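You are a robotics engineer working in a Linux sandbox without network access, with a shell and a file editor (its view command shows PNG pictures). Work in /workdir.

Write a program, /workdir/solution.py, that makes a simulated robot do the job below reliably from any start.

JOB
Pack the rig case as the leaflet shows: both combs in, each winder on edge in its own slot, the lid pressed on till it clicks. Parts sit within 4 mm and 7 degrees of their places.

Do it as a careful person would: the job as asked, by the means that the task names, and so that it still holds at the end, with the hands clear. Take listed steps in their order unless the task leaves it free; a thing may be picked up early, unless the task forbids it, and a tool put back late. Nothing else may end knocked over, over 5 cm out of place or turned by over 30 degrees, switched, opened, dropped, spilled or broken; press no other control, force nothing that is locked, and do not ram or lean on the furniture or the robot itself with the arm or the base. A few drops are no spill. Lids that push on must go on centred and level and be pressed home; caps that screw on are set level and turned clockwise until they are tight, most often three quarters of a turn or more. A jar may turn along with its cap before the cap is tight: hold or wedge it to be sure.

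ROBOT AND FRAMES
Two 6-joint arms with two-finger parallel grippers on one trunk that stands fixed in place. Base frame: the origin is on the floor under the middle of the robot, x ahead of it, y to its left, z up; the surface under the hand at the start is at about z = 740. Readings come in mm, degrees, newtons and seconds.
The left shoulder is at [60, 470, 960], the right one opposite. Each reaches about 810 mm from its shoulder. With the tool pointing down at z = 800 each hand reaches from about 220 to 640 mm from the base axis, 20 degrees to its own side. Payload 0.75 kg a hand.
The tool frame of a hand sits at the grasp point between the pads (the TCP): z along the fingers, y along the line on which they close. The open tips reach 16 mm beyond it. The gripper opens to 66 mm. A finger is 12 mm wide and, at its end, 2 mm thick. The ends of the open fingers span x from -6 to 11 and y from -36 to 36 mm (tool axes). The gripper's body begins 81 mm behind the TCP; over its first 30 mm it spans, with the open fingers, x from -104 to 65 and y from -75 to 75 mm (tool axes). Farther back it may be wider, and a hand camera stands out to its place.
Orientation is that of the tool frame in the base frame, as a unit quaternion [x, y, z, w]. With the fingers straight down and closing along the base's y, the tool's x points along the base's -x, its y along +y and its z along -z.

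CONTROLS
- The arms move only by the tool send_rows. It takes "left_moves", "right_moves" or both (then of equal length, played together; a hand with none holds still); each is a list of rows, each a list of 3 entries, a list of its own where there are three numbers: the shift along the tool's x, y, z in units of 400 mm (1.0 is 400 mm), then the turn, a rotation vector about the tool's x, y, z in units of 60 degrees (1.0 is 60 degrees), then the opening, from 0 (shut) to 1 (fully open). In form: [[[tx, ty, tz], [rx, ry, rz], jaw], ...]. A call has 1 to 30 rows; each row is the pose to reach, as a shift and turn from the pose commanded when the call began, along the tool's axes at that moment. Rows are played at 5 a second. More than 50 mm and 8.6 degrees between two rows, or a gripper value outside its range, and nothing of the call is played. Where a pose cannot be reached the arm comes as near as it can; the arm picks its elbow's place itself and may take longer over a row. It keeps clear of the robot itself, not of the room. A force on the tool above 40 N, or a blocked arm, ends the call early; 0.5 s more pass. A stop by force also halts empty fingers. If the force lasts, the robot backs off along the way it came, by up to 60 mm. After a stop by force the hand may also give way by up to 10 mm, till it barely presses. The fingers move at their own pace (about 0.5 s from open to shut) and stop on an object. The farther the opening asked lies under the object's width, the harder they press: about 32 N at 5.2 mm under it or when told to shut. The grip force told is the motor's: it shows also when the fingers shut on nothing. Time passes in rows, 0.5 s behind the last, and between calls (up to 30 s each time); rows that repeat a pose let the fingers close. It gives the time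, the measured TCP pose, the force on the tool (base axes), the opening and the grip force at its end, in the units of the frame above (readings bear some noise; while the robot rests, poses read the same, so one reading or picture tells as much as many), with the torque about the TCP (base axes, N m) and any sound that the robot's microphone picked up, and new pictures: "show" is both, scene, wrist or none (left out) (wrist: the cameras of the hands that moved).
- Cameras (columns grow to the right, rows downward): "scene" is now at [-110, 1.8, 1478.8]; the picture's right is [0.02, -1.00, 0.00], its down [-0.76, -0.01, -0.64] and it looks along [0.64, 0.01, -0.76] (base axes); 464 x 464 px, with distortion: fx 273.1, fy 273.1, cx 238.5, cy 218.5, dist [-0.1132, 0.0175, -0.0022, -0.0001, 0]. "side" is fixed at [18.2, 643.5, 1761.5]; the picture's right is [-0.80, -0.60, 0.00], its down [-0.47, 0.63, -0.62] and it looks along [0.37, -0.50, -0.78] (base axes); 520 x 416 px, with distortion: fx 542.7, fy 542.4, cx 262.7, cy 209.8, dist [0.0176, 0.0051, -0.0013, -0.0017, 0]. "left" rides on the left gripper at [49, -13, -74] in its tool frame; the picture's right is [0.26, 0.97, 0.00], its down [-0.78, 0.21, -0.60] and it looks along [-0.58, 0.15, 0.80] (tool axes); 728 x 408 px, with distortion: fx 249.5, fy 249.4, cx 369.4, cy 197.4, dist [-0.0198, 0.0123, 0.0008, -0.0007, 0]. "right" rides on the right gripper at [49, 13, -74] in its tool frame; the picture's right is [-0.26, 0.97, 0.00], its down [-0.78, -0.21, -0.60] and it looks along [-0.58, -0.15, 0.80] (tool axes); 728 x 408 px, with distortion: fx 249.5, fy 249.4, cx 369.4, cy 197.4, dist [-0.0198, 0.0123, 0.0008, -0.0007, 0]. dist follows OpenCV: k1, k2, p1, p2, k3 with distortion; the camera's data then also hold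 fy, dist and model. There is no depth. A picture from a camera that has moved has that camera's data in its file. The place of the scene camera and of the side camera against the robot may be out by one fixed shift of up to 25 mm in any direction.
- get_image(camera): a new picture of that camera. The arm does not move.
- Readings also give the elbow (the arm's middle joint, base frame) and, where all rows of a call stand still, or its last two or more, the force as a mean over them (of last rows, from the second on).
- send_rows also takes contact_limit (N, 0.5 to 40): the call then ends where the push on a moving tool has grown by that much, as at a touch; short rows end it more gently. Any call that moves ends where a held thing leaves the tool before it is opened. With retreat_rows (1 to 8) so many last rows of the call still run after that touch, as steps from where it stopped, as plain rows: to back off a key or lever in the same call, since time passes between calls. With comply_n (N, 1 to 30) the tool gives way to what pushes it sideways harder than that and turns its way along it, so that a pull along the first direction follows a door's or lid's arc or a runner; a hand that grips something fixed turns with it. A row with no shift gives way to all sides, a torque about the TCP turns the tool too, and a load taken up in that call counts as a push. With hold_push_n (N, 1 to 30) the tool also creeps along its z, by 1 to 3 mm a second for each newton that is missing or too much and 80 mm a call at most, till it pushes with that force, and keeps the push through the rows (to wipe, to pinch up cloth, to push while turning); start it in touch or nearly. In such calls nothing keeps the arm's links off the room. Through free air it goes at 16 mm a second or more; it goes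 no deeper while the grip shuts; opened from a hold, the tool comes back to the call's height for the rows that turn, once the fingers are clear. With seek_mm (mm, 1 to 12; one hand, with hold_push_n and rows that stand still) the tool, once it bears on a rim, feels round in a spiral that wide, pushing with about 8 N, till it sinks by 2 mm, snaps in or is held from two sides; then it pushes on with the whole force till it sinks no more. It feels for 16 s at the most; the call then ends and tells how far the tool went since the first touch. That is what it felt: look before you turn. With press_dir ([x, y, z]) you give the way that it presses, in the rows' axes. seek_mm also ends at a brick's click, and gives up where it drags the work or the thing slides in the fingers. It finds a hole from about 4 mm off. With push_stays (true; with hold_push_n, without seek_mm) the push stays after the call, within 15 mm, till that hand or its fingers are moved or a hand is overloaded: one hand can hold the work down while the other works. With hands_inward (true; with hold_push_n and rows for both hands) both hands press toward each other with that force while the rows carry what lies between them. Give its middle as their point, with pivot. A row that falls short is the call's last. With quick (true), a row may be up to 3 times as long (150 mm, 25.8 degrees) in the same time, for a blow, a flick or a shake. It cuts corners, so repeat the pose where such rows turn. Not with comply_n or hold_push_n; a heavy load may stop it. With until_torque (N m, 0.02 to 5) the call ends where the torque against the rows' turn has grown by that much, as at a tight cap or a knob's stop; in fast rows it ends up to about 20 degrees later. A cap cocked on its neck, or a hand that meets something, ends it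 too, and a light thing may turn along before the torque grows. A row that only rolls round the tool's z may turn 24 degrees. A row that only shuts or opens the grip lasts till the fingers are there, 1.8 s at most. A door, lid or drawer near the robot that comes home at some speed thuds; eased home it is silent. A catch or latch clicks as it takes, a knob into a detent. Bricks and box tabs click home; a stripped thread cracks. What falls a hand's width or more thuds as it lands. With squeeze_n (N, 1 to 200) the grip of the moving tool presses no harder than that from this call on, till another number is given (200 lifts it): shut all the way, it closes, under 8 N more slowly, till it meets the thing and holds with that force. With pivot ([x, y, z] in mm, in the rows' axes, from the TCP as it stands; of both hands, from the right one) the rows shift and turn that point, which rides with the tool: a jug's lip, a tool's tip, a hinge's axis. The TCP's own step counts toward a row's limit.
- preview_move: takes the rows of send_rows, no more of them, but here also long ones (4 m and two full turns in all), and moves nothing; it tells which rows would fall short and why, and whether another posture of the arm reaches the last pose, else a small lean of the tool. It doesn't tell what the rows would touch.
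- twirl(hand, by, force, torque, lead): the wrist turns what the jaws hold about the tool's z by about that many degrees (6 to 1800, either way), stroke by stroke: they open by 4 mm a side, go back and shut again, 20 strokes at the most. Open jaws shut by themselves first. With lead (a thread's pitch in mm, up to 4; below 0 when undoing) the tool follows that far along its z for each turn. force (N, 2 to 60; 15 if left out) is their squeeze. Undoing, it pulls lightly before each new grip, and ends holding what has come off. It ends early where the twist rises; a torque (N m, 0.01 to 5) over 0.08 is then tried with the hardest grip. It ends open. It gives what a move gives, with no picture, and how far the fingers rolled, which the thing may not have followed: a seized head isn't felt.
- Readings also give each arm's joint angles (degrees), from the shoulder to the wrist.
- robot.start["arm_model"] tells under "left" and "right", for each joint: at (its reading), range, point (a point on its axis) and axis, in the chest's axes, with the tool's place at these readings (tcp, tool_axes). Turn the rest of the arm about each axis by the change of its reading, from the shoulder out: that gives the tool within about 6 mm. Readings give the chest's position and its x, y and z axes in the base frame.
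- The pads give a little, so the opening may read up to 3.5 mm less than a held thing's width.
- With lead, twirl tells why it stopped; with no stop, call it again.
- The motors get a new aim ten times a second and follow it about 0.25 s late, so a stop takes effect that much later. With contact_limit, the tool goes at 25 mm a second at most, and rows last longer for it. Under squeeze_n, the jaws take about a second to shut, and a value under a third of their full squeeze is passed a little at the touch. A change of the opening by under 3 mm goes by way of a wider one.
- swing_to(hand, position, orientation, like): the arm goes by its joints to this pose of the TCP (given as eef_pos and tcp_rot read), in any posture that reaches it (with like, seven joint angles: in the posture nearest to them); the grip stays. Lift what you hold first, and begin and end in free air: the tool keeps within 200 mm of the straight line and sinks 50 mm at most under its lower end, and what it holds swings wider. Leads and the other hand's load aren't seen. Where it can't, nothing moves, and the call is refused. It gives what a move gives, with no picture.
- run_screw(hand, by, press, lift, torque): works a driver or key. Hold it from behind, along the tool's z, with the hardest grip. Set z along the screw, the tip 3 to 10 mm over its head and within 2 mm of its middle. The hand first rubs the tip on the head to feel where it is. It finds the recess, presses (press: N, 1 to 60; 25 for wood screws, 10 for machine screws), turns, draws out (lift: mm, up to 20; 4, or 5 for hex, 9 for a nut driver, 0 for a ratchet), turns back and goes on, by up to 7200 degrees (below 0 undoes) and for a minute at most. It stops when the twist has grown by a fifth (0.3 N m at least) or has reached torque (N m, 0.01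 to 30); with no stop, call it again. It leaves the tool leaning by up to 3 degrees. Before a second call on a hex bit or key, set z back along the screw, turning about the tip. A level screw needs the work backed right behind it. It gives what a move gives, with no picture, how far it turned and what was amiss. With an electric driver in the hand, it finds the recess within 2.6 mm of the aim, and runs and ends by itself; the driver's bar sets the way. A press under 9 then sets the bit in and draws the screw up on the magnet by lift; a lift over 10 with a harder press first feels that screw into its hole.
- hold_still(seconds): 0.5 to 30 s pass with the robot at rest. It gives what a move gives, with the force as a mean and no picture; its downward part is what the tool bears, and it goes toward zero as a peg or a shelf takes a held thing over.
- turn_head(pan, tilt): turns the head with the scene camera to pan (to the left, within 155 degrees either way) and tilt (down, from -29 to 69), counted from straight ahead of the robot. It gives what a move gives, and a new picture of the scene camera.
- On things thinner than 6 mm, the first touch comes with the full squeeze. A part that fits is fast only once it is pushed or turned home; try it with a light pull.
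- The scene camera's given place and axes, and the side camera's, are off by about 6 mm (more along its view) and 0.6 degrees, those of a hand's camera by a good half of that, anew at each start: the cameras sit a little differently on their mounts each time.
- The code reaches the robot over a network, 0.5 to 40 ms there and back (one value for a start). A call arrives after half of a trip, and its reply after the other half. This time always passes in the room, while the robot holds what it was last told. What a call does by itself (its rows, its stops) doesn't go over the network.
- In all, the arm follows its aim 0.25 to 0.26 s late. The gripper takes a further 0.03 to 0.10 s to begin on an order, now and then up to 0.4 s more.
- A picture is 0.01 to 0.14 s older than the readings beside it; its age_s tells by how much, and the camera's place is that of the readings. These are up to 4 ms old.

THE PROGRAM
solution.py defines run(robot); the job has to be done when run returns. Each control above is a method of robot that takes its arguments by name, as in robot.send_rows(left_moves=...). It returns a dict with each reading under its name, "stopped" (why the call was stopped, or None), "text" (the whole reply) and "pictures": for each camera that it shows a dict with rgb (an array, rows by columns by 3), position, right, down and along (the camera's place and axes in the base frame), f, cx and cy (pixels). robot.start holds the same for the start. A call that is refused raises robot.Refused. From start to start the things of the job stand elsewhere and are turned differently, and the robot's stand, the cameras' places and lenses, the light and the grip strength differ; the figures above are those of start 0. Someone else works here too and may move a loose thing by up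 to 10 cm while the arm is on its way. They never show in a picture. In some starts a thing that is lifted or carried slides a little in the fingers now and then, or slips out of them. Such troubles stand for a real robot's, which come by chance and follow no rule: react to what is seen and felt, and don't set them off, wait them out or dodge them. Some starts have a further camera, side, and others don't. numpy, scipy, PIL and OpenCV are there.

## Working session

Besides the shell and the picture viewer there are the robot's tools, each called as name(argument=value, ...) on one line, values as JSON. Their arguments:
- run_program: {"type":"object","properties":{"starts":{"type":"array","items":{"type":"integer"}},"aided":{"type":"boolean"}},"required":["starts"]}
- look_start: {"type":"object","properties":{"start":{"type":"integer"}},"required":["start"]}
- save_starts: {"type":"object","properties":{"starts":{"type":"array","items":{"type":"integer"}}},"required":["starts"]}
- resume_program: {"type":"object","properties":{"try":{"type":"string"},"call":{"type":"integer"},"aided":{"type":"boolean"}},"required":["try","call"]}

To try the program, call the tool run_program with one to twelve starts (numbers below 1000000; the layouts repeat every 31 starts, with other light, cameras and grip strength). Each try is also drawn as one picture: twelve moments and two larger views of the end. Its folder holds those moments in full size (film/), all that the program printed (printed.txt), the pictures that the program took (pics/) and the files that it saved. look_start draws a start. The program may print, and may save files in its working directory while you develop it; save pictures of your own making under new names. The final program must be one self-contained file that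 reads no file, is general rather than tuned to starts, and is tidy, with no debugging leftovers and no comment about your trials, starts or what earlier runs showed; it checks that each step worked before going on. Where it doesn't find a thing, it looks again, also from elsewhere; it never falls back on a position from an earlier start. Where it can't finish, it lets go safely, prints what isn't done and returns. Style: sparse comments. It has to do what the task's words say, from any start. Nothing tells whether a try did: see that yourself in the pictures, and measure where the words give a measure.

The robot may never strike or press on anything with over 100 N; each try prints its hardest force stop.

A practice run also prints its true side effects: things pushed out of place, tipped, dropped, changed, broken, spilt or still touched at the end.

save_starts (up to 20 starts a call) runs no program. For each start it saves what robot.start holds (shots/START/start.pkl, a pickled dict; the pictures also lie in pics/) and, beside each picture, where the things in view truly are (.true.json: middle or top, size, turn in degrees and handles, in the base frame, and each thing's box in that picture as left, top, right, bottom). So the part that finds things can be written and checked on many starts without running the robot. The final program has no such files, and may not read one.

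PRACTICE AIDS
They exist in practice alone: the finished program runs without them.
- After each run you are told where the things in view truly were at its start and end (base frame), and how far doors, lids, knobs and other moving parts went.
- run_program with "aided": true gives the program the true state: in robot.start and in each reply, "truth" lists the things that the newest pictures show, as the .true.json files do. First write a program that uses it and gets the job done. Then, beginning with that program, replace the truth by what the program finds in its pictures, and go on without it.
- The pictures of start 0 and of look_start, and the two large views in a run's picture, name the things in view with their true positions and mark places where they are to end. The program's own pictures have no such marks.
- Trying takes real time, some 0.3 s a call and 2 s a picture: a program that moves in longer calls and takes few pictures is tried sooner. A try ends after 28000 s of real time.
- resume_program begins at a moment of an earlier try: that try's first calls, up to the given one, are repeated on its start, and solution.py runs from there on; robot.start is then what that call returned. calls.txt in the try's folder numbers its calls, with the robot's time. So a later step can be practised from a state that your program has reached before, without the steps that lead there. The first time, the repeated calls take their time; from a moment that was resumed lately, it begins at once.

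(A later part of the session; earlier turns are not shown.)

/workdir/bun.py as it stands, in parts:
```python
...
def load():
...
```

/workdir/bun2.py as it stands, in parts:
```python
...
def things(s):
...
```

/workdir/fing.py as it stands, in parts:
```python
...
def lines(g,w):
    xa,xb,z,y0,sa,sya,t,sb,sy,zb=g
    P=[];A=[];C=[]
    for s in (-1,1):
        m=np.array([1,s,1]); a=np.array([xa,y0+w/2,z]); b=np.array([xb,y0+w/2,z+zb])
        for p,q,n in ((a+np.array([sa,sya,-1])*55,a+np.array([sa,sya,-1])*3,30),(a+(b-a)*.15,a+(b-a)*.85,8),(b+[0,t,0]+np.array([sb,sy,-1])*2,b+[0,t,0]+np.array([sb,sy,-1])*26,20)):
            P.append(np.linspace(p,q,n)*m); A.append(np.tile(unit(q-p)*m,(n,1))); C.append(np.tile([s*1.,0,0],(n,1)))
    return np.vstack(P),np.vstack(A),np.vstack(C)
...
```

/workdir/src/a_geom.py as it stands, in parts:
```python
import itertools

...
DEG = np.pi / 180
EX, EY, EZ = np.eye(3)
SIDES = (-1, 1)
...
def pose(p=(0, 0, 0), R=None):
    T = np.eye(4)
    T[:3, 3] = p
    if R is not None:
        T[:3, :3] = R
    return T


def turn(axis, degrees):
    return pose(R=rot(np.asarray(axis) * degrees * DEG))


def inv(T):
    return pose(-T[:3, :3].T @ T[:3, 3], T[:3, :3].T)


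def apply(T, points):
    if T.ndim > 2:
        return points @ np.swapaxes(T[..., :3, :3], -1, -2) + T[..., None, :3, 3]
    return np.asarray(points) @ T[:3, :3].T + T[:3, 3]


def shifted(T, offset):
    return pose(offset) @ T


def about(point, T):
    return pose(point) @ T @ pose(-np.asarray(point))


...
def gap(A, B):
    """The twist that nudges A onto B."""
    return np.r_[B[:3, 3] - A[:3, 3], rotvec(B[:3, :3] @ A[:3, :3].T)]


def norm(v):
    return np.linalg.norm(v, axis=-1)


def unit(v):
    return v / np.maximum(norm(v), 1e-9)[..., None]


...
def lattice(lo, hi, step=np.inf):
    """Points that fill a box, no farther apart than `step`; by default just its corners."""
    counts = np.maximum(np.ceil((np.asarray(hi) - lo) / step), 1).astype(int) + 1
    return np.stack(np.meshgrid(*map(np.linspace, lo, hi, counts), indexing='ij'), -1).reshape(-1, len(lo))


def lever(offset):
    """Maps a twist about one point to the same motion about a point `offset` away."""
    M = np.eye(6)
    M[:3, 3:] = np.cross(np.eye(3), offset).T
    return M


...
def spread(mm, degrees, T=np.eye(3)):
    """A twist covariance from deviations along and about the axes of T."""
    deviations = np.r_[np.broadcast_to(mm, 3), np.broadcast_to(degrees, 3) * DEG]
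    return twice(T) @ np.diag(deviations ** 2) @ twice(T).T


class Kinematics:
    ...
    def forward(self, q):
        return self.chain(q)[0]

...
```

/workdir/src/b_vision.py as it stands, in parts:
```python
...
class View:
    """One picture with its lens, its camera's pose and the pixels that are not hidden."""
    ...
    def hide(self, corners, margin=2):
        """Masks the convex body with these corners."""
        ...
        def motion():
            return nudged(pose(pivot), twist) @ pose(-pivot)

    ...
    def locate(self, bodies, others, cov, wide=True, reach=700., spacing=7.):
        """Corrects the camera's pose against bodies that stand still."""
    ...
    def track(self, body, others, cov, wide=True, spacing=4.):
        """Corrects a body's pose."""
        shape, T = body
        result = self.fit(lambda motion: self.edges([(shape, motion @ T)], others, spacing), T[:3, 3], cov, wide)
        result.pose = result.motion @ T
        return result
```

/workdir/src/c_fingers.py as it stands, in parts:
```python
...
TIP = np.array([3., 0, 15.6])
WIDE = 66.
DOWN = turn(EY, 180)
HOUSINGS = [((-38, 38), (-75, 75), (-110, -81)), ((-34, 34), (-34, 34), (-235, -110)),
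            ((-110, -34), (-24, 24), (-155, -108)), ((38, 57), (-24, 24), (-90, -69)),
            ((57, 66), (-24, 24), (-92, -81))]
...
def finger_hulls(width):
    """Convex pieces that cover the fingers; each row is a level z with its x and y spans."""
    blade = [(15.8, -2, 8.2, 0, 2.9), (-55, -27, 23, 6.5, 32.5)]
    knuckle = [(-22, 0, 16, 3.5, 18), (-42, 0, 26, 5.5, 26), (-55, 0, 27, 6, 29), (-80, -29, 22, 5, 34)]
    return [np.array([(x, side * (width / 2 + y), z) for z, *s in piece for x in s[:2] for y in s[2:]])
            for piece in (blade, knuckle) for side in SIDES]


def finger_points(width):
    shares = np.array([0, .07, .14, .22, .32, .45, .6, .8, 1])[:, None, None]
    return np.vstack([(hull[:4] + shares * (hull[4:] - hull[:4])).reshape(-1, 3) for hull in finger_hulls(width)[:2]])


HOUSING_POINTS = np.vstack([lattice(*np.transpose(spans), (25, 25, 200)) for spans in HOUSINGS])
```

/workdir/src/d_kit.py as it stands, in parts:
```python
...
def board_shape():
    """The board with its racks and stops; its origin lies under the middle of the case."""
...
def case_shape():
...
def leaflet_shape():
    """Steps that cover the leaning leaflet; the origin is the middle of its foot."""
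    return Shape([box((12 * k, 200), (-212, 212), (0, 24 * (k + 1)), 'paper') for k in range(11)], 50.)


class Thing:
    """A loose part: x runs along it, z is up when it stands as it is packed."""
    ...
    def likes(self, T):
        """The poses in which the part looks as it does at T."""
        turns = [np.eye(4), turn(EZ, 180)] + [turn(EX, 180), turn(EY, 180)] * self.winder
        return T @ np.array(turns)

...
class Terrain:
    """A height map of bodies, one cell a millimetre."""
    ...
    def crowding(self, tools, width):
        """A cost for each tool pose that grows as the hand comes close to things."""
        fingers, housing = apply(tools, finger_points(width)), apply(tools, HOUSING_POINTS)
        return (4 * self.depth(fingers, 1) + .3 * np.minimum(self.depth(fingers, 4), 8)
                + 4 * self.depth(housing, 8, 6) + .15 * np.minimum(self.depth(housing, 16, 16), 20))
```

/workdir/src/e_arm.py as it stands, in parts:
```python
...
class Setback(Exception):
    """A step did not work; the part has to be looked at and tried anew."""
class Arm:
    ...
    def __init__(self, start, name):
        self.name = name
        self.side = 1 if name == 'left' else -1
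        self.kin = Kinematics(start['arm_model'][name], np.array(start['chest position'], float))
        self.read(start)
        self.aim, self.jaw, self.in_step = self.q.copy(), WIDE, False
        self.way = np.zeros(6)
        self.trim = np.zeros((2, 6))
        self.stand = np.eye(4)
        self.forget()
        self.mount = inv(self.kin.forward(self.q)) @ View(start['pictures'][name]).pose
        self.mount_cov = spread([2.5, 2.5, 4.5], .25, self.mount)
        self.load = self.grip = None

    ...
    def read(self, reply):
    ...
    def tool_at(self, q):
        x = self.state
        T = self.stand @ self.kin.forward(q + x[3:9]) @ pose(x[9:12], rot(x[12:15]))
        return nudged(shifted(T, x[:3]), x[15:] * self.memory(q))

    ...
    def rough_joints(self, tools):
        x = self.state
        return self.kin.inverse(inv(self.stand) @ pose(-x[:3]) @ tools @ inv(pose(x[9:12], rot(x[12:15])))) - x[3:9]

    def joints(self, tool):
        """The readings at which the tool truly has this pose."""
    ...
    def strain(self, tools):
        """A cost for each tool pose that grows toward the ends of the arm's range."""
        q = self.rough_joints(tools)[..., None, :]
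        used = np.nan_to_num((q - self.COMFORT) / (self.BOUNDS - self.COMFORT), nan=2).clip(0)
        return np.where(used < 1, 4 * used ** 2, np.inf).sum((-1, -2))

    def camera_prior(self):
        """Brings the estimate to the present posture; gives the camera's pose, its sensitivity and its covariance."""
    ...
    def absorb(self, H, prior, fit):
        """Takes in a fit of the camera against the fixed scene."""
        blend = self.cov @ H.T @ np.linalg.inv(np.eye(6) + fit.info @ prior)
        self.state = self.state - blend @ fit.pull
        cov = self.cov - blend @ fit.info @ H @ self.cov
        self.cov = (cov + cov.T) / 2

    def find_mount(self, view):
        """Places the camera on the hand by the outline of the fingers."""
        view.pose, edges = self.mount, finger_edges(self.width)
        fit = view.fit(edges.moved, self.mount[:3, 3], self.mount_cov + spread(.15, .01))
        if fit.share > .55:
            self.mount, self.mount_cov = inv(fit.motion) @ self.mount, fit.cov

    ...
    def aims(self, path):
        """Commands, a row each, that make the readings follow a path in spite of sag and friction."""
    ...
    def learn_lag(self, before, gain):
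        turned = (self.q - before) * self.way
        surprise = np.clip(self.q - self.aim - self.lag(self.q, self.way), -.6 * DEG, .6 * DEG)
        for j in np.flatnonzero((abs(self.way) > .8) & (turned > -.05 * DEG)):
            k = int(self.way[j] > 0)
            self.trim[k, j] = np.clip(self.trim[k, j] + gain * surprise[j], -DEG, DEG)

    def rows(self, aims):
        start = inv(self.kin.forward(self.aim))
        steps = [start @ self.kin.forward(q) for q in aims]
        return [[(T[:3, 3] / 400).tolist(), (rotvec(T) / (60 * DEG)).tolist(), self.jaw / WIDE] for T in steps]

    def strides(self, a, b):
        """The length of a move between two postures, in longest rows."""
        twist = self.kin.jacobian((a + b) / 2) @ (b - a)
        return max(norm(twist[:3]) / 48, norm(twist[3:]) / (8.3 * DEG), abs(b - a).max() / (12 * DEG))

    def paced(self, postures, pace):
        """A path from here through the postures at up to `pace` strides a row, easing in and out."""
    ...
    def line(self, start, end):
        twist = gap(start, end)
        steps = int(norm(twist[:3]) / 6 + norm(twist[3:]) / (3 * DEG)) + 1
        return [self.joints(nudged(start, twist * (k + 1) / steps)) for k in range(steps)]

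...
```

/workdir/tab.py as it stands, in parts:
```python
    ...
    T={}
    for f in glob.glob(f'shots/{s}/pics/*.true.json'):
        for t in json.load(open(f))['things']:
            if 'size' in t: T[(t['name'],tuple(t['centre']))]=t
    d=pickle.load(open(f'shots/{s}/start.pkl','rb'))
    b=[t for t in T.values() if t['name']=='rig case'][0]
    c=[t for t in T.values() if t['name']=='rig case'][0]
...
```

```bash
cd /workdir && cat >> src/c_fingers.py <<'EOF'


def hand_distance(points, width):
    """How far points in the tool's frame lie from the hand; the housings count as 10 mm larger."""
    fingers = finger_points(width).reshape(2, -1, 4, 3)
    slices = np.concatenate([fingers[:, :-1:2], fingers[:, 2::2]], 2).reshape(-1, 8, 3)
    lo = np.vstack([slices.min(1), np.array(HOUSINGS)[..., 0] - 10])
    hi = np.vstack([slices.max(1), np.array(HOUSINGS)[..., 1] + 10])
    return np.min([norm(points - np.clip(points, a, b)) for a, b in zip(lo, hi)], 0)
EOF
cat > src/f_cell.py <<'EOF'


# ---------------------------------------------------------------- moving and looking

class Cell:
    """The robot and what it knows of the table, in the frame of the board."""

    def __init__(self, robot):
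        self.robot = robot
        self.arms = [Arm(robot.start, name) for name in ('left', 'right')]
        self.board, self.case = (board_shape(), np.eye(4)), (case_shape(), np.eye(4))
        self.leaflet = (leaflet_shape(), pose((160, 0, -BOARD_THICKNESS)))
        self.combs = [Thing('comb', 'comb') for _ in BAY]
        self.winders = [Thing(kind, colour) for kind in BAY for colour in COLOURS]
        self.lid = Thing('lid', 'blue')
        self.things = self.combs + self.winders + [self.lid]
        self.parked = set()
        self.clicked = False

    def other(self, arm):
        return self.arms[arm is self.arms[0]]

    def bodies(self, *without):
        return [self.board, self.case] + [t.body for t in self.things if t.pose is not None and t not in without]

    def terrain(self, *without):
        return Terrain(self.bodies(*without, *(arm.load for arm in self.arms)) + [self.leaflet])

    def take(self, reply):
        self.clicked |= 'click' in reply['text']
        for arm in self.arms:
            arm.read(reply)
            if arm.load:
                arm.load.pose = arm.tool @ arm.grip
        return reply

    def swing(self, arm, q):
        """Moves by an absolute order, after which the commanded pose is known exactly."""
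        T = arm.kin.forward(q)
        arm.way = np.sign(q - arm.q)
        reply = self.take(self.robot.swing_to(hand=arm.name, position=T[:3, 3].tolist(),
                                              orientation=Rotation.from_matrix(T[:3, :3]).as_quat().tolist()))
        arm.aim, arm.in_step = (arm.q.copy(), False) if reply['stopped'] else (q, True)

    def play(self, arm, aims, **options):
        for chunk in np.array_split(aims, (len(aims) + 29) // 30):
            reply = self.take(self.robot.send_rows(**{arm.name + '_moves': arm.rows(chunk)}, **options))
            arm.aim = chunk[-1]
            if reply['stopped']:
                arm.aim, arm.in_step = arm.q.copy(), False
                raise Setback(reply['stopped'])
        return reply

    def move(self, arm, postures, pace=.8, free=True):
        before = arm.q
        self.play(arm, arm.aims(arm.paced(postures, pace)))
        if free:
            arm.learn_lag(before, .5)

    def glide(self, arm, *tools, pace=.25, free=True):
        """Moves the tool along straight lines."""
        postures = [q for a, b in zip([arm.tool, *tools], tools) for q in arm.line(a, b)]
        self.move(arm, postures, pace, free)

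    def set_jaw(self, arm, width):
        arm.jaw = float(np.clip(width, 0, WIDE))
        self.play(arm, [arm.aim])

    def travel(self, arm, goal):
        """Moves by the joints to a posture, on the flattest arc that clears the table's things."""
        terrain, outline = self.terrain(), arm.outline()
        share = np.linspace(0, 1, int(np.clip(2 * arm.strides(arm.q, goal), 4, 24)))[:, None]
        arcs = []
        for height in (0, 2, 5, 9, 14, 20):
            bump = np.sin(np.pi * share).clip(0) ** .7 * height * DEG * np.array([0, -1.5, 1, 0, .3, 0])
            path = arm.q + share * (goal - arm.q) + bump
            depth = terrain.depth(apply(np.array([arm.tool_at(q) for q in path]), outline), 16, 20)
            arcs.append((10 * (depth - np.interp(share[:, 0], (0, 1), depth[[0, -1]])).max() + height, path))
        self.move(arm, min(arcs, key=lambda arc: arc[0])[1][1:])

    def park(self, arm):
        if arm not in self.parked:
            self.travel(arm, np.r_[np.array([0, 0, 88, 0, 75]) * DEG, np.clip(arm.q[5], -2, 2)])
            self.parked.add(arm)

    def transit(self, arm, tool):
        """Brings the tool over the table; the other arm makes way unless it holds something."""
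        goal = arm.joints(tool)
        if not self.other(arm).load:
            self.park(self.other(arm))
        if not arm.in_step:
            self.swing(arm, arm.q - np.array([0, 4, 0, 0, 0, 0]) * DEG)
        self.parked.discard(arm)
        self.travel(arm, goal)

    def vantage(self, target, distance, arms=None):
        """The arm and the tool pose that best look down on a point."""
        terrain, best = self.terrain(), (np.inf, None, None)
        for arm in arms or self.arms:
            sideways = unit(np.cross(target - apply(arm.stand, arm.kin.shoulder), EZ))
            choices = list(itertools.product(range(0, 61, 10), range(0, 360, 20)))
            tools = np.array([pose(target) @ turn(sideways, lean) @ turn(EZ, yaw) @ pose(distance * EZ) @ DOWN
                              @ turn(EY, 24) @ pose(-arm.mount[:3, 3]) for lean, yaw in choices])
            way = np.nan_to_num(abs(arm.rough_joints(tools) - arm.q)).max(1)
            cost = arm.strain(tools) + (np.array(choices)[:, 0] / 20) ** 2 + way / 2
            cost += terrain.depth(apply(tools, arm.outline()), 16, 30)
            if cost.min() < best[0]:
                best = cost.min(), arm, tools[cost.argmin()]
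        if best[1] is None:
            raise Setback('no view of that place')
        return best[1:]

    def look(self, arm):
        """Takes a picture with the hand's camera and corrects the arm's estimate by it."""
        view = View(self.play(arm, [arm.aim], show='wrist')['pictures'][arm.name])
        if not arm.load and np.trace(arm.mount_cov) > .05:
            arm.find_mount(view)
        view.pose, H, prior = arm.camera_prior()
        for hand in self.arms:
            hulls = finger_hulls(hand.width) + [lattice(*np.transpose(spans)) for spans in HOUSINGS if hand is not arm]
            for hull in hulls:
                view.hide(apply(hand.tool, hull))
        fixed = [self.board, self.case]
        fit = view.locate(fixed, self.bodies()[2:], prior, wide=np.trace(prior) > 6, reach=480.)
        if fit.share < .55:
            fit = view.locate(fixed, self.bodies()[2:], prior, reach=480.)
        view.located = fit.share > .45 and fit.matched > 40
        if view.located:
            arm.absorb(H, prior, fit)
        view.pose = arm.tool @ arm.mount
        if arm.load:
            arm.load.pose = arm.tool @ arm.grip
        return view

    def inspect(self, target, distance, arms=None):
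        arm, tool = self.vantage(np.array(target, float), distance, arms)
        arm.jaw = WIDE
        self.transit(arm, tool)
        return self.look(arm)

    def follow(self, view, thing, cov):
        """Corrects a part's pose by a picture; tells whether the part was there."""
        fit = view.track(thing.body, self.bodies(thing), cov)
        found = fit.share > .5 and fit.matched > 20
        if found:
            thing.pose = fit.pose
        return found

    def follow_load(self, arm, view):
        cov = spread([2.5, .5, 2.5], [1.2, 4, 1.2], arm.tool)
        L = lever(arm.load.pose[:3, 3] - apply(arm.tool, PAD))
        for scale in (1, 9):
            if self.follow(view, arm.load, scale * L @ cov @ L.T):
                arm.grip = inv(arm.tool) @ arm.load.pose
                return True
        return False
EOF
cat > src/h_plan.py <<'EOF'


# ---------------------------------------------------------------- choosing a grasp

Plan = collections.namedtuple('Plan', 'cost arm face grasp held purpose goal')
HOVER = 55.


def girth(thing, face):
    """Half the width between the fingers and half the height, for a grasp from that face."""
    return thing.handle[[2, 1] if face % 2 else [1, 2]]


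def grasps(thing, face):
    """Tool poses in the part's frame that take it from that face, and their costs."""
    length, top = thing.handle[0], girth(thing, face)[1]
    offsets = [-39, -13, 13, 39] if thing.kind == 'comb' else [x for x in range(-48, 49, 12) if abs(x) < length - 12]
    tools, costs = [], []
    for flip, pitch, offset, shallow in itertools.product((0, 180), range(-48, 49, 8), offsets, (0, 4)):
        lowest = (TIP - PAD)[2] * np.cos(pitch * DEG) + 5 * abs(np.sin(pitch * DEG))
        height = max(top - 7, lowest + 1.2 - top) + shallow
        if height - lowest < top - 6:
            tools.append(turn(EX, 90 * face) @ turn(EZ, flip) @ pose((offset, 0, height)) @ DOWN
                         @ turn(EY, pitch) @ pose(-PAD))
            wanted = .55 * length * np.sign(pitch + .1) * (face % 2)
            costs.append(((pitch - 20) / 24) ** 2 + ((offset - wanted) / (18 if thing.winder else 12)) ** 2 + shallow)
    return np.array(tools), np.array(costs)


def pick_costs(arm, thing, face, tools, terrain):
    """For each grasp the cheapest way to make it, askew if the arm is too short for a square one."""
    width, top = girth(thing, face)
    U = turn(EX, 90 * face)
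    pads = np.tile(np.eye(4), (len(tools), 1, 1))
    pads[:, :3, 3] = tools[:, :3] @ np.r_[PAD, 1]
    best, made = np.full(len(tools), np.inf), tools.copy()
    skews = [(((roll * width / 10) ** 2 / min(top, 12) + (yaw / 6) ** 2), roll, yaw)
             for roll in range(-30, 31, 5) for yaw in range(-24, 25, 8) if width * abs(np.sin(roll * DEG)) < .35 * top]
    for penalty, roll, yaw in sorted(skews):
        lift = (width + 5) * abs(np.sin(roll * DEG)) * (top < 10)
        local = pads @ U @ pose(lift * EZ) @ turn(EZ, yaw) @ turn(EX, roll) @ inv(U) @ np.linalg.inv(pads) @ tools
        world = thing.pose @ local
        cost = penalty + np.maximum(arm.strain(world), arm.strain(shifted(world, HOVER * EZ)) / 2)
        open_ = np.flatnonzero(cost < best)
        cost[open_] += terrain.crowding(world[open_], 2 * width + 10)
        made[cost < best], best = local[cost < best], np.minimum(cost, best)
    return best, made


def goal_costs(arm, thing, face, tools, goals, penalties, terrain=None):
    """For each grasp the cheapest of the part's goal poses, and its cost."""
    world = goals[:, None] @ tools
    cost = penalties[:, None] + np.maximum(arm.strain(world), arm.strain(shifted(world, HOVER * EZ)) / 2)
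    cost[world[..., 2, 2] > -.4] = np.inf
    if terrain:
        cost[np.isfinite(cost)] += terrain.crowding(world[np.isfinite(cost)], 2 * girth(thing, face)[0] + 6)
    return cost.min(0), goals[cost.argmin(0)]


def homes(thing):
    """The part's packed poses with their costs; a winder may go into its slot leaning a little."""
    foot, scale = -thing.half[2] * EZ * .5, 3 if thing.winder else .8
    options = [(like, (lean / scale) ** 2) for lean in range(-12, 13, 2)
               for like in thing.likes(thing.home @ about(foot, turn(EX, lean)))]
    return tuple(np.array(column) for column in zip(*options))


def free_spots(thing, face, terrain):
    """Poses with that face up on empty parts of the board."""
    stance = turn(EZ, 90) @ turn(EX, -90 * face)
    hull = apply(stance, thing.hull)
    places = np.c_[lattice((-145, -330), (95, 330), (15, 30)), np.full(17 * 23, -hull[:, 2].min())]
    free = terrain.height(places[:, None] + hull, 20).max(1) < 1
    free &= terrain.height(places[:, None] + 1.2 * hull).min(1) > -1
    return np.array([shifted(stance, place) for place in places[free]]).reshape(-1, 4, 4)


def plan_move(cell, thing, giver=None):
    """The best next move for a part: home, onto the board for a better grasp, or into the other hand."""
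    terrain, plans = cell.terrain(thing), []
    face = thing.face(EZ - EY * giver.side if giver else EZ)
    upright = face % 2 == 0 if thing.winder else face == 0
    tools, base = grasps(thing, face)
    spots = free_spots(thing, face, terrain)
    onward = norm(spots[:, :3, 3] - thing.pose[:3, 3]) / 300
    routes = []
    if upright:
        routes.append(('home', *homes(thing), terrain))
        onward += np.min([(arm.strain(spots[:, None] @ tools) + base + goal_costs(arm, thing, face, tools, *routes[0][1:])[0])
                         .min(1) for arm in cell.arms], 0)
    if len(spots) and (upright or giver):
        routes.append(('aside', np.vstack([spots, spots @ turn(EY if face % 2 else EZ, 180)]), np.tile(onward + 5, 2), None))
    for arm in cell.arms:
        if arm is giver:
            continue
        cost, made = pick_costs(arm, thing, face, tools, terrain)
        if giver:
            points = apply(inv(giver.tool) @ thing.pose @ made, np.vstack([finger_points(2 * girth(thing, face)[0] + 16),
                                                                          HOUSING_POINTS]))
            cost += np.maximum(10 - hand_distance(points, giver.width + 10).min(1), 0) ** 2
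        for purpose, *route in routes or [('pass', *pass_poses(cell, arm, thing, face), terrain)]:
            ending, goals = goal_costs(arm, thing, face, tools, *route)
            k = np.argmin(base + cost + ending)
            plans.append(Plan(base[k] + cost[k] + ending[k], arm, face, made[k], tools[k], purpose, goals[k]))
    best = min(plans, key=lambda plan: plan.cost)
    if best.cost > 150:
        raise Setback('no grasp in reach')
    return best


def pass_poses(cell, arm, thing, face):
    """Poses between the arms in which the face in the hand looks toward this arm and the next one toward the other."""
    place = pose((-125, arm.stand[1, 3], 75)) @ turn(EX, -45 * arm.side)
    goals = np.array([place @ turn(EZ, yaw) @ turn(EX, -90 * face) for yaw in (0, 180)])
    top_offered = goals[:, 2, 2] > 0
    return goals, np.where(top_offered, 0, 2 if thing.winder or face == 2 else 40)
EOF
cat > src/i_pack.py <<'EOF'


# ---------------------------------------------------------------- picking and placing

def apart(A, B):
    twist = gap(A, B)
    return norm(twist[:3]), norm(twist[3:]) / DEG


def approach(cell, thing, giver):
    """Brings a hand over the part and looks, until the part is seen to lie as planned."""
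    for _ in range(4):
        plan, before = plan_move(cell, thing, giver), thing.pose
        normal = (thing.pose @ turn(EX, 90 * plan.face))[:3, 2]
        hover = shifted(thing.pose @ plan.grasp, HOVER * normal)
        plan.arm.jaw = 2 * girth(thing, plan.face)[0] + 30 if giver else WIDE
        cell.transit(plan.arm, hover)
        view = cell.look(plan.arm)
        if not cell.follow(view, thing, spread([4, 4, 2], [2.5, 2.5, 4])):
            thing.pose = thing.pose if giver else None
            raise Setback('not where it was')
        if max(apart(before, thing.pose)) < 6:
            return plan
    raise Setback('does not lie still')


def pick(cell, thing, giver=None):
    plan = approach(cell, thing, giver)
    arm, width, terrain = plan.arm, 2 * girth(thing, plan.face)[0], cell.terrain(thing)
    normal, tool = (thing.pose @ turn(EX, 90 * plan.face))[:3, 2], thing.pose @ plan.grasp
    arm.jaw = width + min((16, 13, 10, 7), key=lambda room: terrain.crowding(tool, width + room) - room / 4)
    cell.glide(arm, shifted(tool, 22 * normal), pace=.2)
    cell.glide(arm, shifted(tool, 14 * normal), tool, pace=.08)
    cell.follow(cell.look(arm), thing, spread(1.5, 2))
    for _ in range(2):
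        tool = thing.pose @ plan.grasp
        miss = (apply(tool, PAD) - apply(arm.tool, PAD)) @ (thing.pose @ turn(EX, 90 * plan.face))[:3, :3]
        if (abs(miss) < (4, 1.5, 1.2)).all():
            break
        cell.glide(arm, tool, pace=.04, free=False)
    cell.set_jaw(arm, 0)
    if not width - 5 < arm.width < width + 4:
        raise Setback('missed')
    if giver:
        giver.load = None
    arm.load, arm.grip = thing, inv(plan.held)
    if giver:
        cell.set_jaw(giver, giver.width + 12)
        cell.glide(giver, giver.tool @ pose(-50 * EZ))
        cell.park(giver)
    else:
        cell.glide(arm, shifted(arm.tool, (52 - apply(thing.pose, thing.hull)[:, 2].min()) * EZ), pace=.3)
    if not cell.follow_load(arm, cell.look(arm)):
        raise Setback('not seen in the hand')
    return plan


def release(cell, arm):
    thing, arm.load = arm.load, None
    cell.set_jaw(arm, arm.width + 10)
    cell.glide(arm, shifted(arm.tool, 45 * EZ), pace=.3)
    arm.jaw = WIDE
    return cell.follow(cell.look(arm), thing, spread([2, 2, 3], 3))


def put_down(cell, arm, goal):
    cell.transit(arm, shifted(goal, 50 * EZ) @ inv(arm.grip))
    cell.follow_load(arm, cell.look(arm))
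    cell.glide(arm, shifted(goal, 8 * EZ) @ inv(arm.grip))
    cell.glide(arm, shifted(goal, -1.5 * EZ) @ inv(arm.grip), pace=.05, free=False)
    release(cell, arm)


def insert(cell, arm, goal):
    thing = arm.load
    gate = {'comb': CASE_RIM - CASE_FLOOR, 'lid': CASE_RIM - CASE_FLANGE}.get(thing.kind, 14)
    cell.transit(arm, shifted(goal, 50 * EZ) @ inv(arm.grip))
    cell.follow_load(arm, cell.look(arm))
    cell.glide(arm, shifted(goal, (gate + 12) * EZ) @ inv(arm.grip))
    for height in (8, 5, 3):
        cell.follow_load(arm, cell.look(arm))
        note('before', height, thing, goal)
        cell.glide(arm, shifted(goal, (gate + height) * EZ) @ inv(arm.grip), pace=.03)
        note('after', height, thing, goal)
    cell.follow_load(arm, cell.look(arm))
    note('gate', 0, thing, goal)
    cell.glide(arm, shifted(goal, -2 * EZ) @ inv(arm.grip), pace=.04, free=False)
    note('down', 0, thing, goal)
    cell.follow_load(arm, cell.look(arm))
    note('seen', 0, thing, goal)
    release(cell, arm)
    note('released', 0, thing, goal)


def pack(cell, thing):
    for _ in range(3):
        plan = pick(cell, thing)
        if plan.purpose == 'pass':
            cell.transit(plan.arm, plan.goal @ inv(plan.arm.grip))
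            cell.follow_load(plan.arm, cell.look(plan.arm))
            plan = pick(cell, thing, plan.arm)
        if plan.purpose == 'aside':
            put_down(cell, plan.arm, plan.goal)
        else:
            insert(cell, plan.arm, plan.goal)
            return
EOF
cat > src/j_run.py <<'EOF'


def survey(cell):
    left, right = cell.arms
    views = []
    for arm, places in ((right, [(0, -40), (-140, -110), (-30, -290), (130, -70)]),
                        (left, [(0, 110), (-150, 90), (-130, 290), (110, 300), (130, 110)])):
        for x, y in places:
            views.append(cell.inspect((x, y, 0), 260, [arm]))
    return views


def run(robot):
    cell = Cell(robot)
    for arm in cell.arms:
        arm.find_mount(View(robot.start['pictures'][arm.name]))
        cell.swing(arm, np.array([0, 0, 88, 0, 75, 0]) * DEG)
        cell.parked.add(arm)
    overview = find_board(cell)
    views = survey(cell)
    find_things(cell, views)
    order = {'long': ['red', 'yellow', 'blue', 'orange', 'green'], 'short': ['blue', 'green', 'orange', 'red', 'yellow']}
    for comb, y in zip(sorted(cell.combs, key=lambda c: -c.pose[1, 3]), BAY.values()):
        comb.home = pose((0, y, CASE_FLOOR + 8.5))
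    for winder in cell.winders:
        x = (order[winder.kind].index(winder.colour) - 2) * SLOT_PITCH
        winder.home = pose((x, BAY[winder.kind], CASE_FLOOR + COMB_BASE + 15)) @ turn(EZ, 90)
    cell.lid.home = pose((0, 0, CASE_FLANGE + 25)) @ turn(EZ, 90)
    job(cell)
EOF
sed -i 's/^import itertools/import collections\nimport itertools/' src/a_geom.py
sed -i 's/^WIDE = 66./PAD = TIP - 5 * EZ\nWIDE = 66./' src/c_fingers.py
cat > rec.py <<'EOF'


import os, pickle, time, traceback
_F=[None]
def log(*a):
    if _F[0] is None: _F[0]=open(os.environ.get('LOGF','log.txt'),'w')
    with np.printoptions(precision=1,suppress=True,linewidth=200):
        print('[%d %.0fs]'%(Rec.n,Rec.t),*[round(float(x),2) if isinstance(x,(float,np.floating)) else x for x in a],file=_F[0],flush=True)
class Rec:
    n=0;t=0;truth=[];all={};origin=None
    def __init__(s,robot):
        s.r=robot;s.start=robot.start;s.Refused=robot.Refused;s.f=None if type(robot).__name__=='Replay' else open('rec.pkl','wb');s.put('start',{},s.start)
    def put(s,name,kw,r):
        if isinstance(r,dict):
            Rec.t=r.get('t',Rec.t)
            if r.get('pictures'):
                Rec.truth=[t for t in r.get('truth',[]) if 'yaw' in t]
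                for t in Rec.truth:
                    if t['name']=='case kit board' and Rec.origin is None: Rec.origin=np.array(t['centre'])+[25,0,2]
                    Rec.all[t['name']+(str(np.round(np.array(t['centre'])/20)) if 'comb' in t['name'] else '')]=t
            r={**r,'pictures':{c:{k:v for k,v in p.items() if k!='rgb'} for c,p in r.get('pictures',{}).items()}}
        if s.f: pickle.dump((name,kw,r),s.f);s.f.flush()
    def __getattr__(s,name):
        def call(**kw):
            Rec.n+=1
            try: r=getattr(s.r,name)(**kw)
            except s.Refused as e:
                s.put(name,kw,str(e)); log('REFUSED',name,e); raise
            s.put(name,kw,r)
            if r.get('stopped'): log('STOPPED',r['stopped'])
            for k in r:
                if not k.startswith(('left','right','chest','head')) and k not in ('stopped','text','t','truth','pictures','taken'): log('EXTRA',k,r[k])
            return r
        return call
def true_near(thing):
    c=[t for t in Rec.truth if thing.name in t['name']]
    if not c or thing.pose is None or Rec.origin is None: return ''
    t=min(c,key=lambda t:norm(np.array(t['centre'])-Rec.origin-thing.pose[:3,3]))
    yaw=np.arctan2(thing.pose[1,0],thing.pose[0,0])/DEG-t['yaw']-90*(thing.kind=='comb')
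    return 'est-true %s yaw %.1f tilt %.1f/%d'%(np.round(thing.pose[:3,3]+Rec.origin-t['centre'],1),(yaw+90)%180-90,np.arccos(np.clip(thing.pose[2,2],-1,1))/DEG,t['tilt'])
def tw(t): return np.r_[t[:3],t[3:]/DEG]
def note(tag,h,thing,goal): log('   ',tag,h,'off',tw(gap(goal,thing.pose)))
def _wrap(owner,name,after):
    f=getattr(owner,name) if not isinstance(owner,dict) else owner[name]
    def g(*a,**k):
        t=time.process_time(); r=f(*a,**k); _T[name]=_T.get(name,0)+time.process_time()-t; after(r,*a,**k); return r
    if isinstance(owner,dict): owner[name]=g
    else: setattr(owner,name,g)
_T={}
def _keep(r,v,*a,**k): v.last=r; v.fits=getattr(v,'fits',[])+[r]
_wrap(View,'locate',_keep); _wrap(View,'track',_keep)
def _look(v,cell,arm,**k): v.n=Rec.n; log('  look',arm.name,'n',v.last.matched,'share',v.last.share,'corr',tw(gap(v.last.motion@v.last.pose,v.last.pose)),'w',arm.width); HOOK('look',v,cell,arm)
_wrap(Cell,'look',_look)
def _follow(r,cell,v,thing,*a,**k): log('    follow',thing.name,r,v.last.matched,v.last.share,'moved',tw(gap(inv(v.last.motion)@v.last.pose,v.last.pose)),true_near(thing)); HOOK('follow',v,cell,thing)
_wrap(Cell,'follow',_follow)
def _move(r,cell,arm,postures,*a,**k): log('      move',arm.name,'err',tw(gap(arm.tool_at(postures[-1]),arm.tool)),'dq*10',(arm.q-postures[-1])/DEG*10,'q',np.round(arm.q/DEG))
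_wrap(Cell,'move',_move)
def _plan(p,cell,thing,giver=None):
    U=turn(EX,-90*p.face)
    log('PLAN',thing.name,'at',thing.pose[:3,3],p.arm.name,p.purpose,'cost',p.cost,'face',p.face,'pad',apply(U@p.held,PAD),'pitch',np.arcsin((U@p.held)[2,0])/DEG,'skew',gap(U@p.held,U@p.grasp)[3:]/DEG,'goal',p.goal[:3,3],'lean',np.arccos(min(1,abs(p.goal[2,2])))/DEG)
_wrap(globals(),'plan_move',_plan)
def HOOK(*a): pass
cv2.setNumThreads(1)
_run=run
def run(robot):
    try: _run(Rec(robot))
    except Exception:
        log(traceback.format_exc()); print('CRASH',traceback.format_exc()[-300:])
    log('cpu',time.process_time(),{k:round(v,1) for k,v in _T.items()})
EOF
cat > aid.py <<'EOF'


def true_pose(t,kind):
    T=pose(np.array(t['centre'])-Rec.origin)@turn(EZ,t['yaw']+90*(kind=='comb'))
    if t['tilt']>25:
        c=[T@turn(EX,s*t['tilt']) for s in SIDES]
    else: c=[T@turn(EY,s*t['tilt']) for s in SIDES]
    return max(c,key=lambda A:A[0,2]*np.sign(T[0,3]))
def find_board(cell):
    view=View(cell.robot.get_image(camera='scene')['pictures']['scene'])
    for arm in cell.arms: arm.stand=pose(-Rec.origin+[7,-6,0])
def find_things(cell,views):
    pool=list(Rec.all.values())[::-1]
    for thing in cell.things:
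        t=[t for t in pool if thing.name in t['name']][0]; pool.remove(t)
        thing.pose=true_pose(t,thing.kind)
    t=Rec.all['case leaflet']
    cell.leaflet=(cell.leaflet[0],pose(np.array(t['centre'])-Rec.origin-[96,0,133])@turn(EZ,t['yaw']+90))
def job(cell):
    for t in cell.combs+cell.winders[:2]:
        pack(cell,t)
EOF
cat > mk.sh <<'EOF'
#!/bin/bash
# mk.sh [extra files] : dev build
cd /workdir; (echo "import os; os.environ['OMP_NUM_THREADS']=os.environ['OPENBLAS_NUM_THREADS']='1'"; cat src/*.py "$@" rec.py) > solution.py; python3 -m py_compile solution.py
EOF
chmod +x mk.sh; ./mk.sh aid.py
cat > plantest.py <<'EOF'
import os,sys,pickle,json,glob
os.environ['LOGF']='/dev/stdout'
exec(open('/workdir/solution.py').read())
class R: pass
for s in eval(sys.argv[1]):
    r=R(); r.start=pickle.load(open(f'shots/{s}/start.pkl','rb'))
    Rec.all={}
    for f in glob.glob(f'shots/{s}/pics/*.true.json'):
        for t in json.load(open(f))['things']:
            if 'size' in t: Rec.all[t['name']+(str(t['centre']) if 'comb' in t['name'] else '')]=t
    Rec.origin=np.array(Rec.all['rig case']['centre'])-[0,0,12]
    cell=Cell(r)
    for arm in cell.arms: arm.stand=pose(-Rec.origin)
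    try: find_things(cell,None)
    except Exception as e: print(s,'skip',repr(e)); continue
    order = {'long': ['red', 'yellow', 'blue', 'orange', 'green'], 'short': ['blue', 'green', 'orange', 'red', 'yellow']}
    for comb, y in zip(sorted(cell.combs, key=lambda c: -c.pose[1, 3]), BAY.values()): comb.home = pose((0, y, CASE_FLOOR + 8.5))
    for winder in cell.winders:
        winder.home = pose(((order[winder.kind].index(winder.colour) - 2) * SLOT_PITCH, BAY[winder.kind], CASE_FLOOR + COMB_BASE + 15)) @ turn(EZ, 90)
    cell.lid.home = pose((0, 0, CASE_FLANGE + 25)) @ turn(EZ, 90)
    print('==',s,Rec.origin,flush=True)
    for t in cell.things:
        giver=None
        for k in range(4):
            try: p=plan_move(cell,t,giver)
            except Setback as e: print('FAIL',t.name,t.pose[:3,3],e,flush=True); break
            t.pose=p.goal
            if giver: giver.load=None
            giver=None
            if p.purpose=='home': break
            if p.purpose=='pass':
                giver=p.arm; giver.q=giver.joints(p.goal@p.held); giver.width=28; giver.load=t
        t.pose=t.home
print(_T)
EOF
python3 plantest.py "[0,3]" | cut -c8-
```

```text
KeyError('case leaflet')
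KeyError('case leaflet')
```

```bash
cd /workdir && grep -h -o '"name": "case leaflet[^}]*}' shots/0/pics/*.true.json | head -2; python3 -c "
import json
for t in json.load(open('shots/0/pics/000_scene.true.json'))['things']: print(t)" | cut -c1-250 | grep -v winder; ls shots/0/pics
```

```text
{'name': 'slotted comb', 'centre': [388.0, 126.0, 760.0], 'size': [30.0, 139.0, 17.0], 'yaw': -19.0, 'tilt': 0, 'foot_top_z': [752.0, 769.0], 'box': [180, 233, 224, 255]}
{'name': 'slotted comb', 'centre': [414.0, -71.0, 760.0], 'size': [30.0, 139.0, 17.0], 'yaw': 0.0, 'tilt': 0, 'foot_top_z': [752.0, 769.0], 'box': [242, 233, 285, 244]}
{'name': 'case lid', 'centre': [539.0, -291.0, 777.0], 'size': [239.0, 153.0, 50.0], 'yaw': -169.0, 'tilt': 0, 'foot_top_z': [752.0, 802.0], 'box': [294, 182, 359, 241]}
{'name': 'case kit board', 'centre': [532.0, -5.0, 750.0], 'size': [780.0, 320.0, 20.0], 'yaw': -90.0, 'tilt': 0, 'foot_top_z': [740.0, 760.0], 'box': [124, 182, 364, 253]}
{'name': 'rig case', 'centre': [557.0, -5.0, 764.0], 'size': [239.0, 153.0, 24.0], 'yaw': -90.0, 'tilt': 0, 'foot_top_z': [752.0, 776.0], 'box': [208, 188, 278, 223]}
000_left.json
000_left.png
000_left.true.json
000_right.json
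000_right.png
000_right.true.json
000_scene.json
000_scene.png
000_scene.true.json
000_side.json
000_side.png
000_side.true.json
```

```bash
cd /workdir && sed -i "s/t=Rec.all\['case leaflet'\]/t=Rec.all.get('case leaflet',dict(centre=Rec.origin+[280,-30,121],yaw=-90))/" aid.py && ./mk.sh aid.py && python3 plantest.py "[0,3]" | cut -c8-
```

```text
57.  -5. 752.]
PLAN comb at [-143.  -66.    8.] right home cost 1.2 face 0 pad [-13.    0.    1.2] pitch 24.0 skew [0. 0. 0.] goal [  0.  -68.8  11. ] lean 0.0
PLAN comb at [-169.  131.    8.] left home cost 1.42 face 0 pad [13.   0.   1.2] pitch 32.0 skew [0. 0. 0.] goal [ 0.  45.6 11. ] lean 0.0
PLAN long red winder at [-33. 312.  15.] left home cost 0.03 face 0 pad [0. 0. 8.] pitch 24.0 skew [0. 0. 0.] goal [-52.   45.6  20.5] lean 0.0
PLAN long orange winder at [-210.  318.   -7.] left pass cost 1.86 face 1 pad [36.  -0.   2.4] pitch -8.0 skew [0. 0. 0.] goal [-125.    5.   75.] lean 45.0
PLAN long orange winder at [-125.    5.   75.] right aside cost 9.36 face 0 pad [0. 0. 8.] pitch 16.0 skew [0. 0. 0.] goal [-130.    0.   15.] lean 0.0
PLAN long orange winder at [-130.    0.   15.] left home cost 4.13 face 0 pad [24.  0.  8.] pitch 40.0 skew [0. 0. 0.] goal [25.7 45.6 20.5] lean 2.0
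PLAN long yellow winder at [ 13. 312.  15.] left home cost 0.22 face 0 pad [0. 0. 8.] pitch 24.0 skew [0. 0. 0.] goal [-26.   45.6  20.5] lean 0.0
PLAN long green winder at [-79. 312.  15.] left home cost 15.45 face 0 pad [-48.   0.   8.] pitch 40.0 skew [0. 0. 0.] goal [51.5 45.6 20.5] lean 4.0
PLAN long blue winder at [-148.  289.   15.] left home cost 1.17 face 0 pad [12.  0.  8.] pitch 32.0 skew [0. 0. 0.] goal [ 0.  45.6 20.5] lean 0.0
PLAN short red winder at [-200.    7.    3.] right home cost 1.61 face 0 pad [0. 0. 8.] pitch 40.0 skew [0. 0. 0.] goal [ 25.7 -68.8  20.5] lean 2.0
PLAN short orange winder at [-45. 190.  15.] left aside cost 5.72 face 0 pad [0. 0. 8.] pitch 16.0 skew [0. 0. 0.] goal [-130.   90.   15.] lean 0.0
PLAN short orange winder at [-130.   90.   15.] right home cost 0.25 face 0 pad [0. 0. 8.] pitch 32.0 skew [0. 0. 0.] goal [  0.  -68.8  20.5] lean 0.0
PLAN short yellow winder at [  1. 190.  15.] left aside cost 15.26 face 0 pad [0. 0. 8.] pitch 16.0 skew [0. 0. 0.] goal [-115.   90.   15.] lean 0.0
PLAN short yellow winder at [-115.   90.   15.] right home cost 9.72 face 0 pad [24.  0.  8.] pitch 32.0 skew [0. 0. 0.] goal [ 51.2 -68.8  20.5] lean 6.0
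PLAN short green winder at [105. 270.  15.] left aside cost 10.27 face 0 pad [0. 0. 8.] pitch 8.0 skew [15. -0. -0.] goal [-130.   60.   15.] lean 0.0
PLAN short green winder at [-130.   60.   15.] right home cost 0.03 face 0 pad [0. 0. 8.] pitch 24.0 skew [0. 0. 0.] goal [-26.  -68.8  20.5] lean 0.0
PLAN short blue winder at [121. 356.  15.] left home cost 4.81 face 0 pad [-24.   0.   8.] pitch 40.0 skew [0. 0. 0.] goal [-52.3 -68.8  20.5] lean 2.0
PLAN lid at [ -18. -286.   25.] right home cost 6.53 face 0 pad [12.  0. 18.] pitch 40.0 skew [ 5.  -0.3 -8. ] goal [ 0.  0. 43.] lean 0.0
07.  45. 752.]
PLAN comb at [-143.  -66.    8.] right home cost 1.2 face 0 pad [-13.    0.    1.2] pitch 24.0 skew [0. 0. 0.] goal [  0.  -68.8  11. ] lean 0.0
PLAN comb at [-173.  118.    8.] left home cost 1.2 face 0 pad [13.  -0.   1.2] pitch 16.0 skew [0. 0. 0.] goal [ 0.  45.6 11. ] lean 0.0
PLAN long red winder at [-33. 312.  15.] left home cost 0.03 face 0 pad [0. 0. 8.] pitch 16.0 skew [0. 0. 0.] goal [-52.   45.6  20.5] lean 0.0
PLAN long orange winder at [146. 310.  13.] left home cost 0.03 face 0 pad [0. 0. 8.] pitch 24.0 skew [0. 0. 0.] goal [26.  45.6 20.5] lean 0.0
PLAN long yellow winder at [ 13. 312.  15.] left home cost 0.03 face 0 pad [0. 0. 8.] pitch 16.0 skew [0. 0. 0.] goal [-26.   45.6  20.5] lean 0.0
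PLAN long green winder at [-79. 312.  15.] left home cost 0.1 face 0 pad [0. 0. 8.] pitch 24.0 skew [0. 0. 0.] goal [52.  45.6 20.5] lean 0.0
PLAN long blue winder at [-165.  324.   15.] left home cost 0.03 face 0 pad [0. 0. 8.] pitch 16.0 skew [0. 0. 0.] goal [ 0.  45.6 20.5] lean 0.0
PLAN short red winder at [-116.  103.   15.] right home cost 1.28 face 0 pad [12.  0.  8.] pitch 40.0 skew [0. 0. 0.] goal [ 26.  -68.8  20.5] lean 0.0
PLAN short orange winder at [-45. 190.  15.] left home cost 0.82 face 0 pad [12.  0.  8.] pitch 32.0 skew [0. 0. 0.] goal [  0.  -68.8  20.5] lean 0.0
PLAN short yellow winder at [-207.  -37.   -7.] right pass cost 12.84 face 3 pad [24.  -0.   3.4] pitch 24.0 skew [-0.  0. -8.] goal [-125.  -45.   75.] lean 45.0
PLAN short yellow winder at [-125.  -45.   75.] left aside cost 8.92 face 2 pad [-12.  -0.   8.] pitch -0.0 skew [0. 0. 0.] goal [-130.  -30.   15.] lean 0.0
PLAN short yellow winder at [-130.  -30.   15.] right home cost 2.69 face 2 pad [-12.   0.   8.] pitch 40.0 skew [0. 0. 0.] goal [ 52.  -68.8  20.5] lean 0.0
ort green winder [160.  61.  -7.] no grasp in reach
PLAN short blue winder at [-182.  234.   15.] left home cost 0.03 face 0 pad [0. 0. 8.] pitch 24.0 skew [0. 0. 0.] goal [-52.  -68.8  20.5] lean 0.0
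PLAN lid at [ -68. -294.   25.] right home cost 1.24 face 0 pad [ 0.  0. 18.] pitch 40.0 skew [0. 0. 0.] goal [ 0.  0. 43.] lean 0.0
move': 13.654218467}
```

run_program(starts=[7,19], aided=true)

```text
start 7: the program ran to its end; ended at 214 s after 122 calls; force stops 0; side effects: none; picture: runs/008_start7/film.png
truly, at the start (base frame, mm): slotted comb middle [442.0, -105.0, 760.0], turned -91.0 degrees; long red winder middle [474.0, 357.0, 767.0], turned -90.0 degrees; long yellow winder middle [520.0, 357.0, 767.0], turned -90.0 degrees; long blue winder middle [382.0, 357.0, 767.0], turned -90.0 degrees; long orange winder middle [641.0, 344.0, 767.0], turned 22.0 degrees; long green winder middle [428.0, 357.0, 767.0], turned -90.0 degrees; slotted comb middle [346.0, -2.0, 760.0], turned 34.0 degrees; short blue winder middle [621.0, 127.0, 767.0], turned 61.0 degrees; short green winder middle [636.0, 233.0, 767.0], turned 57.0 degrees; short orange winder middle [462.0, 235.0, 767.0], turned -90.0 degrees; short red winder middle [335.0, 313.0, 767.0], turned 60.0 degrees; short yellow winder middle [508.0, 235.0, 767.0], turned -90.0 degrees; case lid middle [492.0, -249.0, 777.0], turned -177.0 degrees; case kit board middle [482.0, 45.0, 750.0], turned -90.0 degrees; rig case middle [507.0, 45.0, 764.0], turned -90.0 degrees
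truly, at the end (base frame, mm): slotted comb middle [508.0, -24.0, 770.0], turned -90.0 degrees; long red winder middle [456.0, 88.0, 774.0], turned 90.0 degrees; long yellow winder middle [520.0, 357.0, 767.0], turned -90.0 degrees; long blue winder middle [382.0, 357.0, 767.0], turned -90.0 degrees; long orange winder middle [524.0, 88.0, 778.0], turned -92.0 degrees; long green winder middle [428.0, 357.0, 767.0], turned -90.0 degrees; slotted comb middle [508.0, 91.0, 764.0], turned -90.0 degrees; short blue winder middle [621.0, 127.0, 767.0], turned 61.0 degrees; short green winder middle [636.0, 233.0, 767.0], turned 57.0 degrees; short orange winder middle [462.0, 235.0, 767.0], turned -90.0 degrees; short red winder middle [335.0, 313.0, 767.0], turned 60.0 degrees; short yellow winder middle [508.0, 235.0, 767.0], turned -90.0 degrees; case lid middle [492.0, -249.0, 777.0], turned -177.0 degrees; rig case middle [508.0, 45.0, 764.0], turned -90.0 degrees; case kit board middle [482.0, 45.0, 750.0], turned -90.0 degrees; case leaflet middle [794.0, 22.0, 873.0], turned -87.0 degrees

start 19: the program ran to its end; ended at 229 s after 139 calls; force stops 0; side effects: none; picture: runs/008_start19/film.png
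truly, at the start (base frame, mm): slotted comb middle [364.0, -49.0, 760.0], turned 0.0 degrees; long red winder middle [474.0, 157.0, 767.0], turned -90.0 degrees; long yellow winder middle [520.0, 157.0, 767.0], turned -90.0 degrees; long blue winder middle [382.0, 157.0, 767.0], turned -90.0 degrees; long orange winder middle [589.0, 169.0, 767.0], turned -93.0 degrees; long green winder middle [428.0, 157.0, 767.0], turned -90.0 degrees; slotted comb middle [364.0, -221.0, 760.0], turned 0.0 degrees; short blue winder middle [554.0, 35.0, 767.0], turned -90.0 degrees; short green winder middle [634.0, 169.0, 767.0], turned -140.0 degrees; short orange winder middle [308.0, 61.0, 755.0], turned -80.0 degrees; short red winder middle [416.0, 35.0, 767.0], turned -90.0 degrees; short yellow winder middle [487.0, 34.0, 767.0], turned 90.0 degrees; case lid middle [499.0, -488.0, 777.0], turned 130.0 degrees; case kit board middle [482.0, -155.0, 750.0], turned -90.0 degrees; rig case middle [507.0, -155.0, 764.0], turned -90.0 degrees; red boot sock middle [527.0, 331.0, 743.0], its own corners (two of the hem, then the upper outer ends) [[708.0, 287.0, 746.0], [533.0, 415.0, 741.0], [333.0, 316.0, 742.0], [370.0, 250.0, 746.0]], the middle of its top edge [555.0, 319.0, 742.0], 100% lying open
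truly, at the end (base frame, mm): slotted comb middle [507.0, -109.0, 764.0], turned 90.0 degrees; long red winder middle [456.0, -110.0, 774.0], turned -90.0 degrees; long yellow winder middle [520.0, 157.0, 767.0], turned -90.0 degrees; long blue winder middle [382.0, 157.0, 767.0], turned -90.0 degrees; long orange winder middle [533.0, -110.0, 774.0], turned -90.0 degrees; long green winder middle [428.0, 157.0, 767.0], turned -90.0 degrees; slotted comb middle [506.0, -224.0, 764.0], turned -90.0 degrees; short blue winder middle [554.0, 35.0, 767.0], turned -90.0 degrees; short green winder middle [634.0, 169.0, 767.0], turned -140.0 degrees; short orange winder middle [308.0, 61.0, 755.0], turned -80.0 degrees; short red winder middle [416.0, 35.0, 767.0], turned -90.0 degrees; short yellow winder middle [487.0, 34.0, 767.0], turned 90.0 degrees; case lid middle [499.0, -488.0, 777.0], turned 130.0 degrees; rig case middle [507.0, -155.0, 764.0], turned -90.0 degrees; case kit board middle [482.0, -155.0, 750.0], turned -90.0 degrees; case leaflet middle [819.0, -170.0, 873.0], turned -98.0 degrees
```

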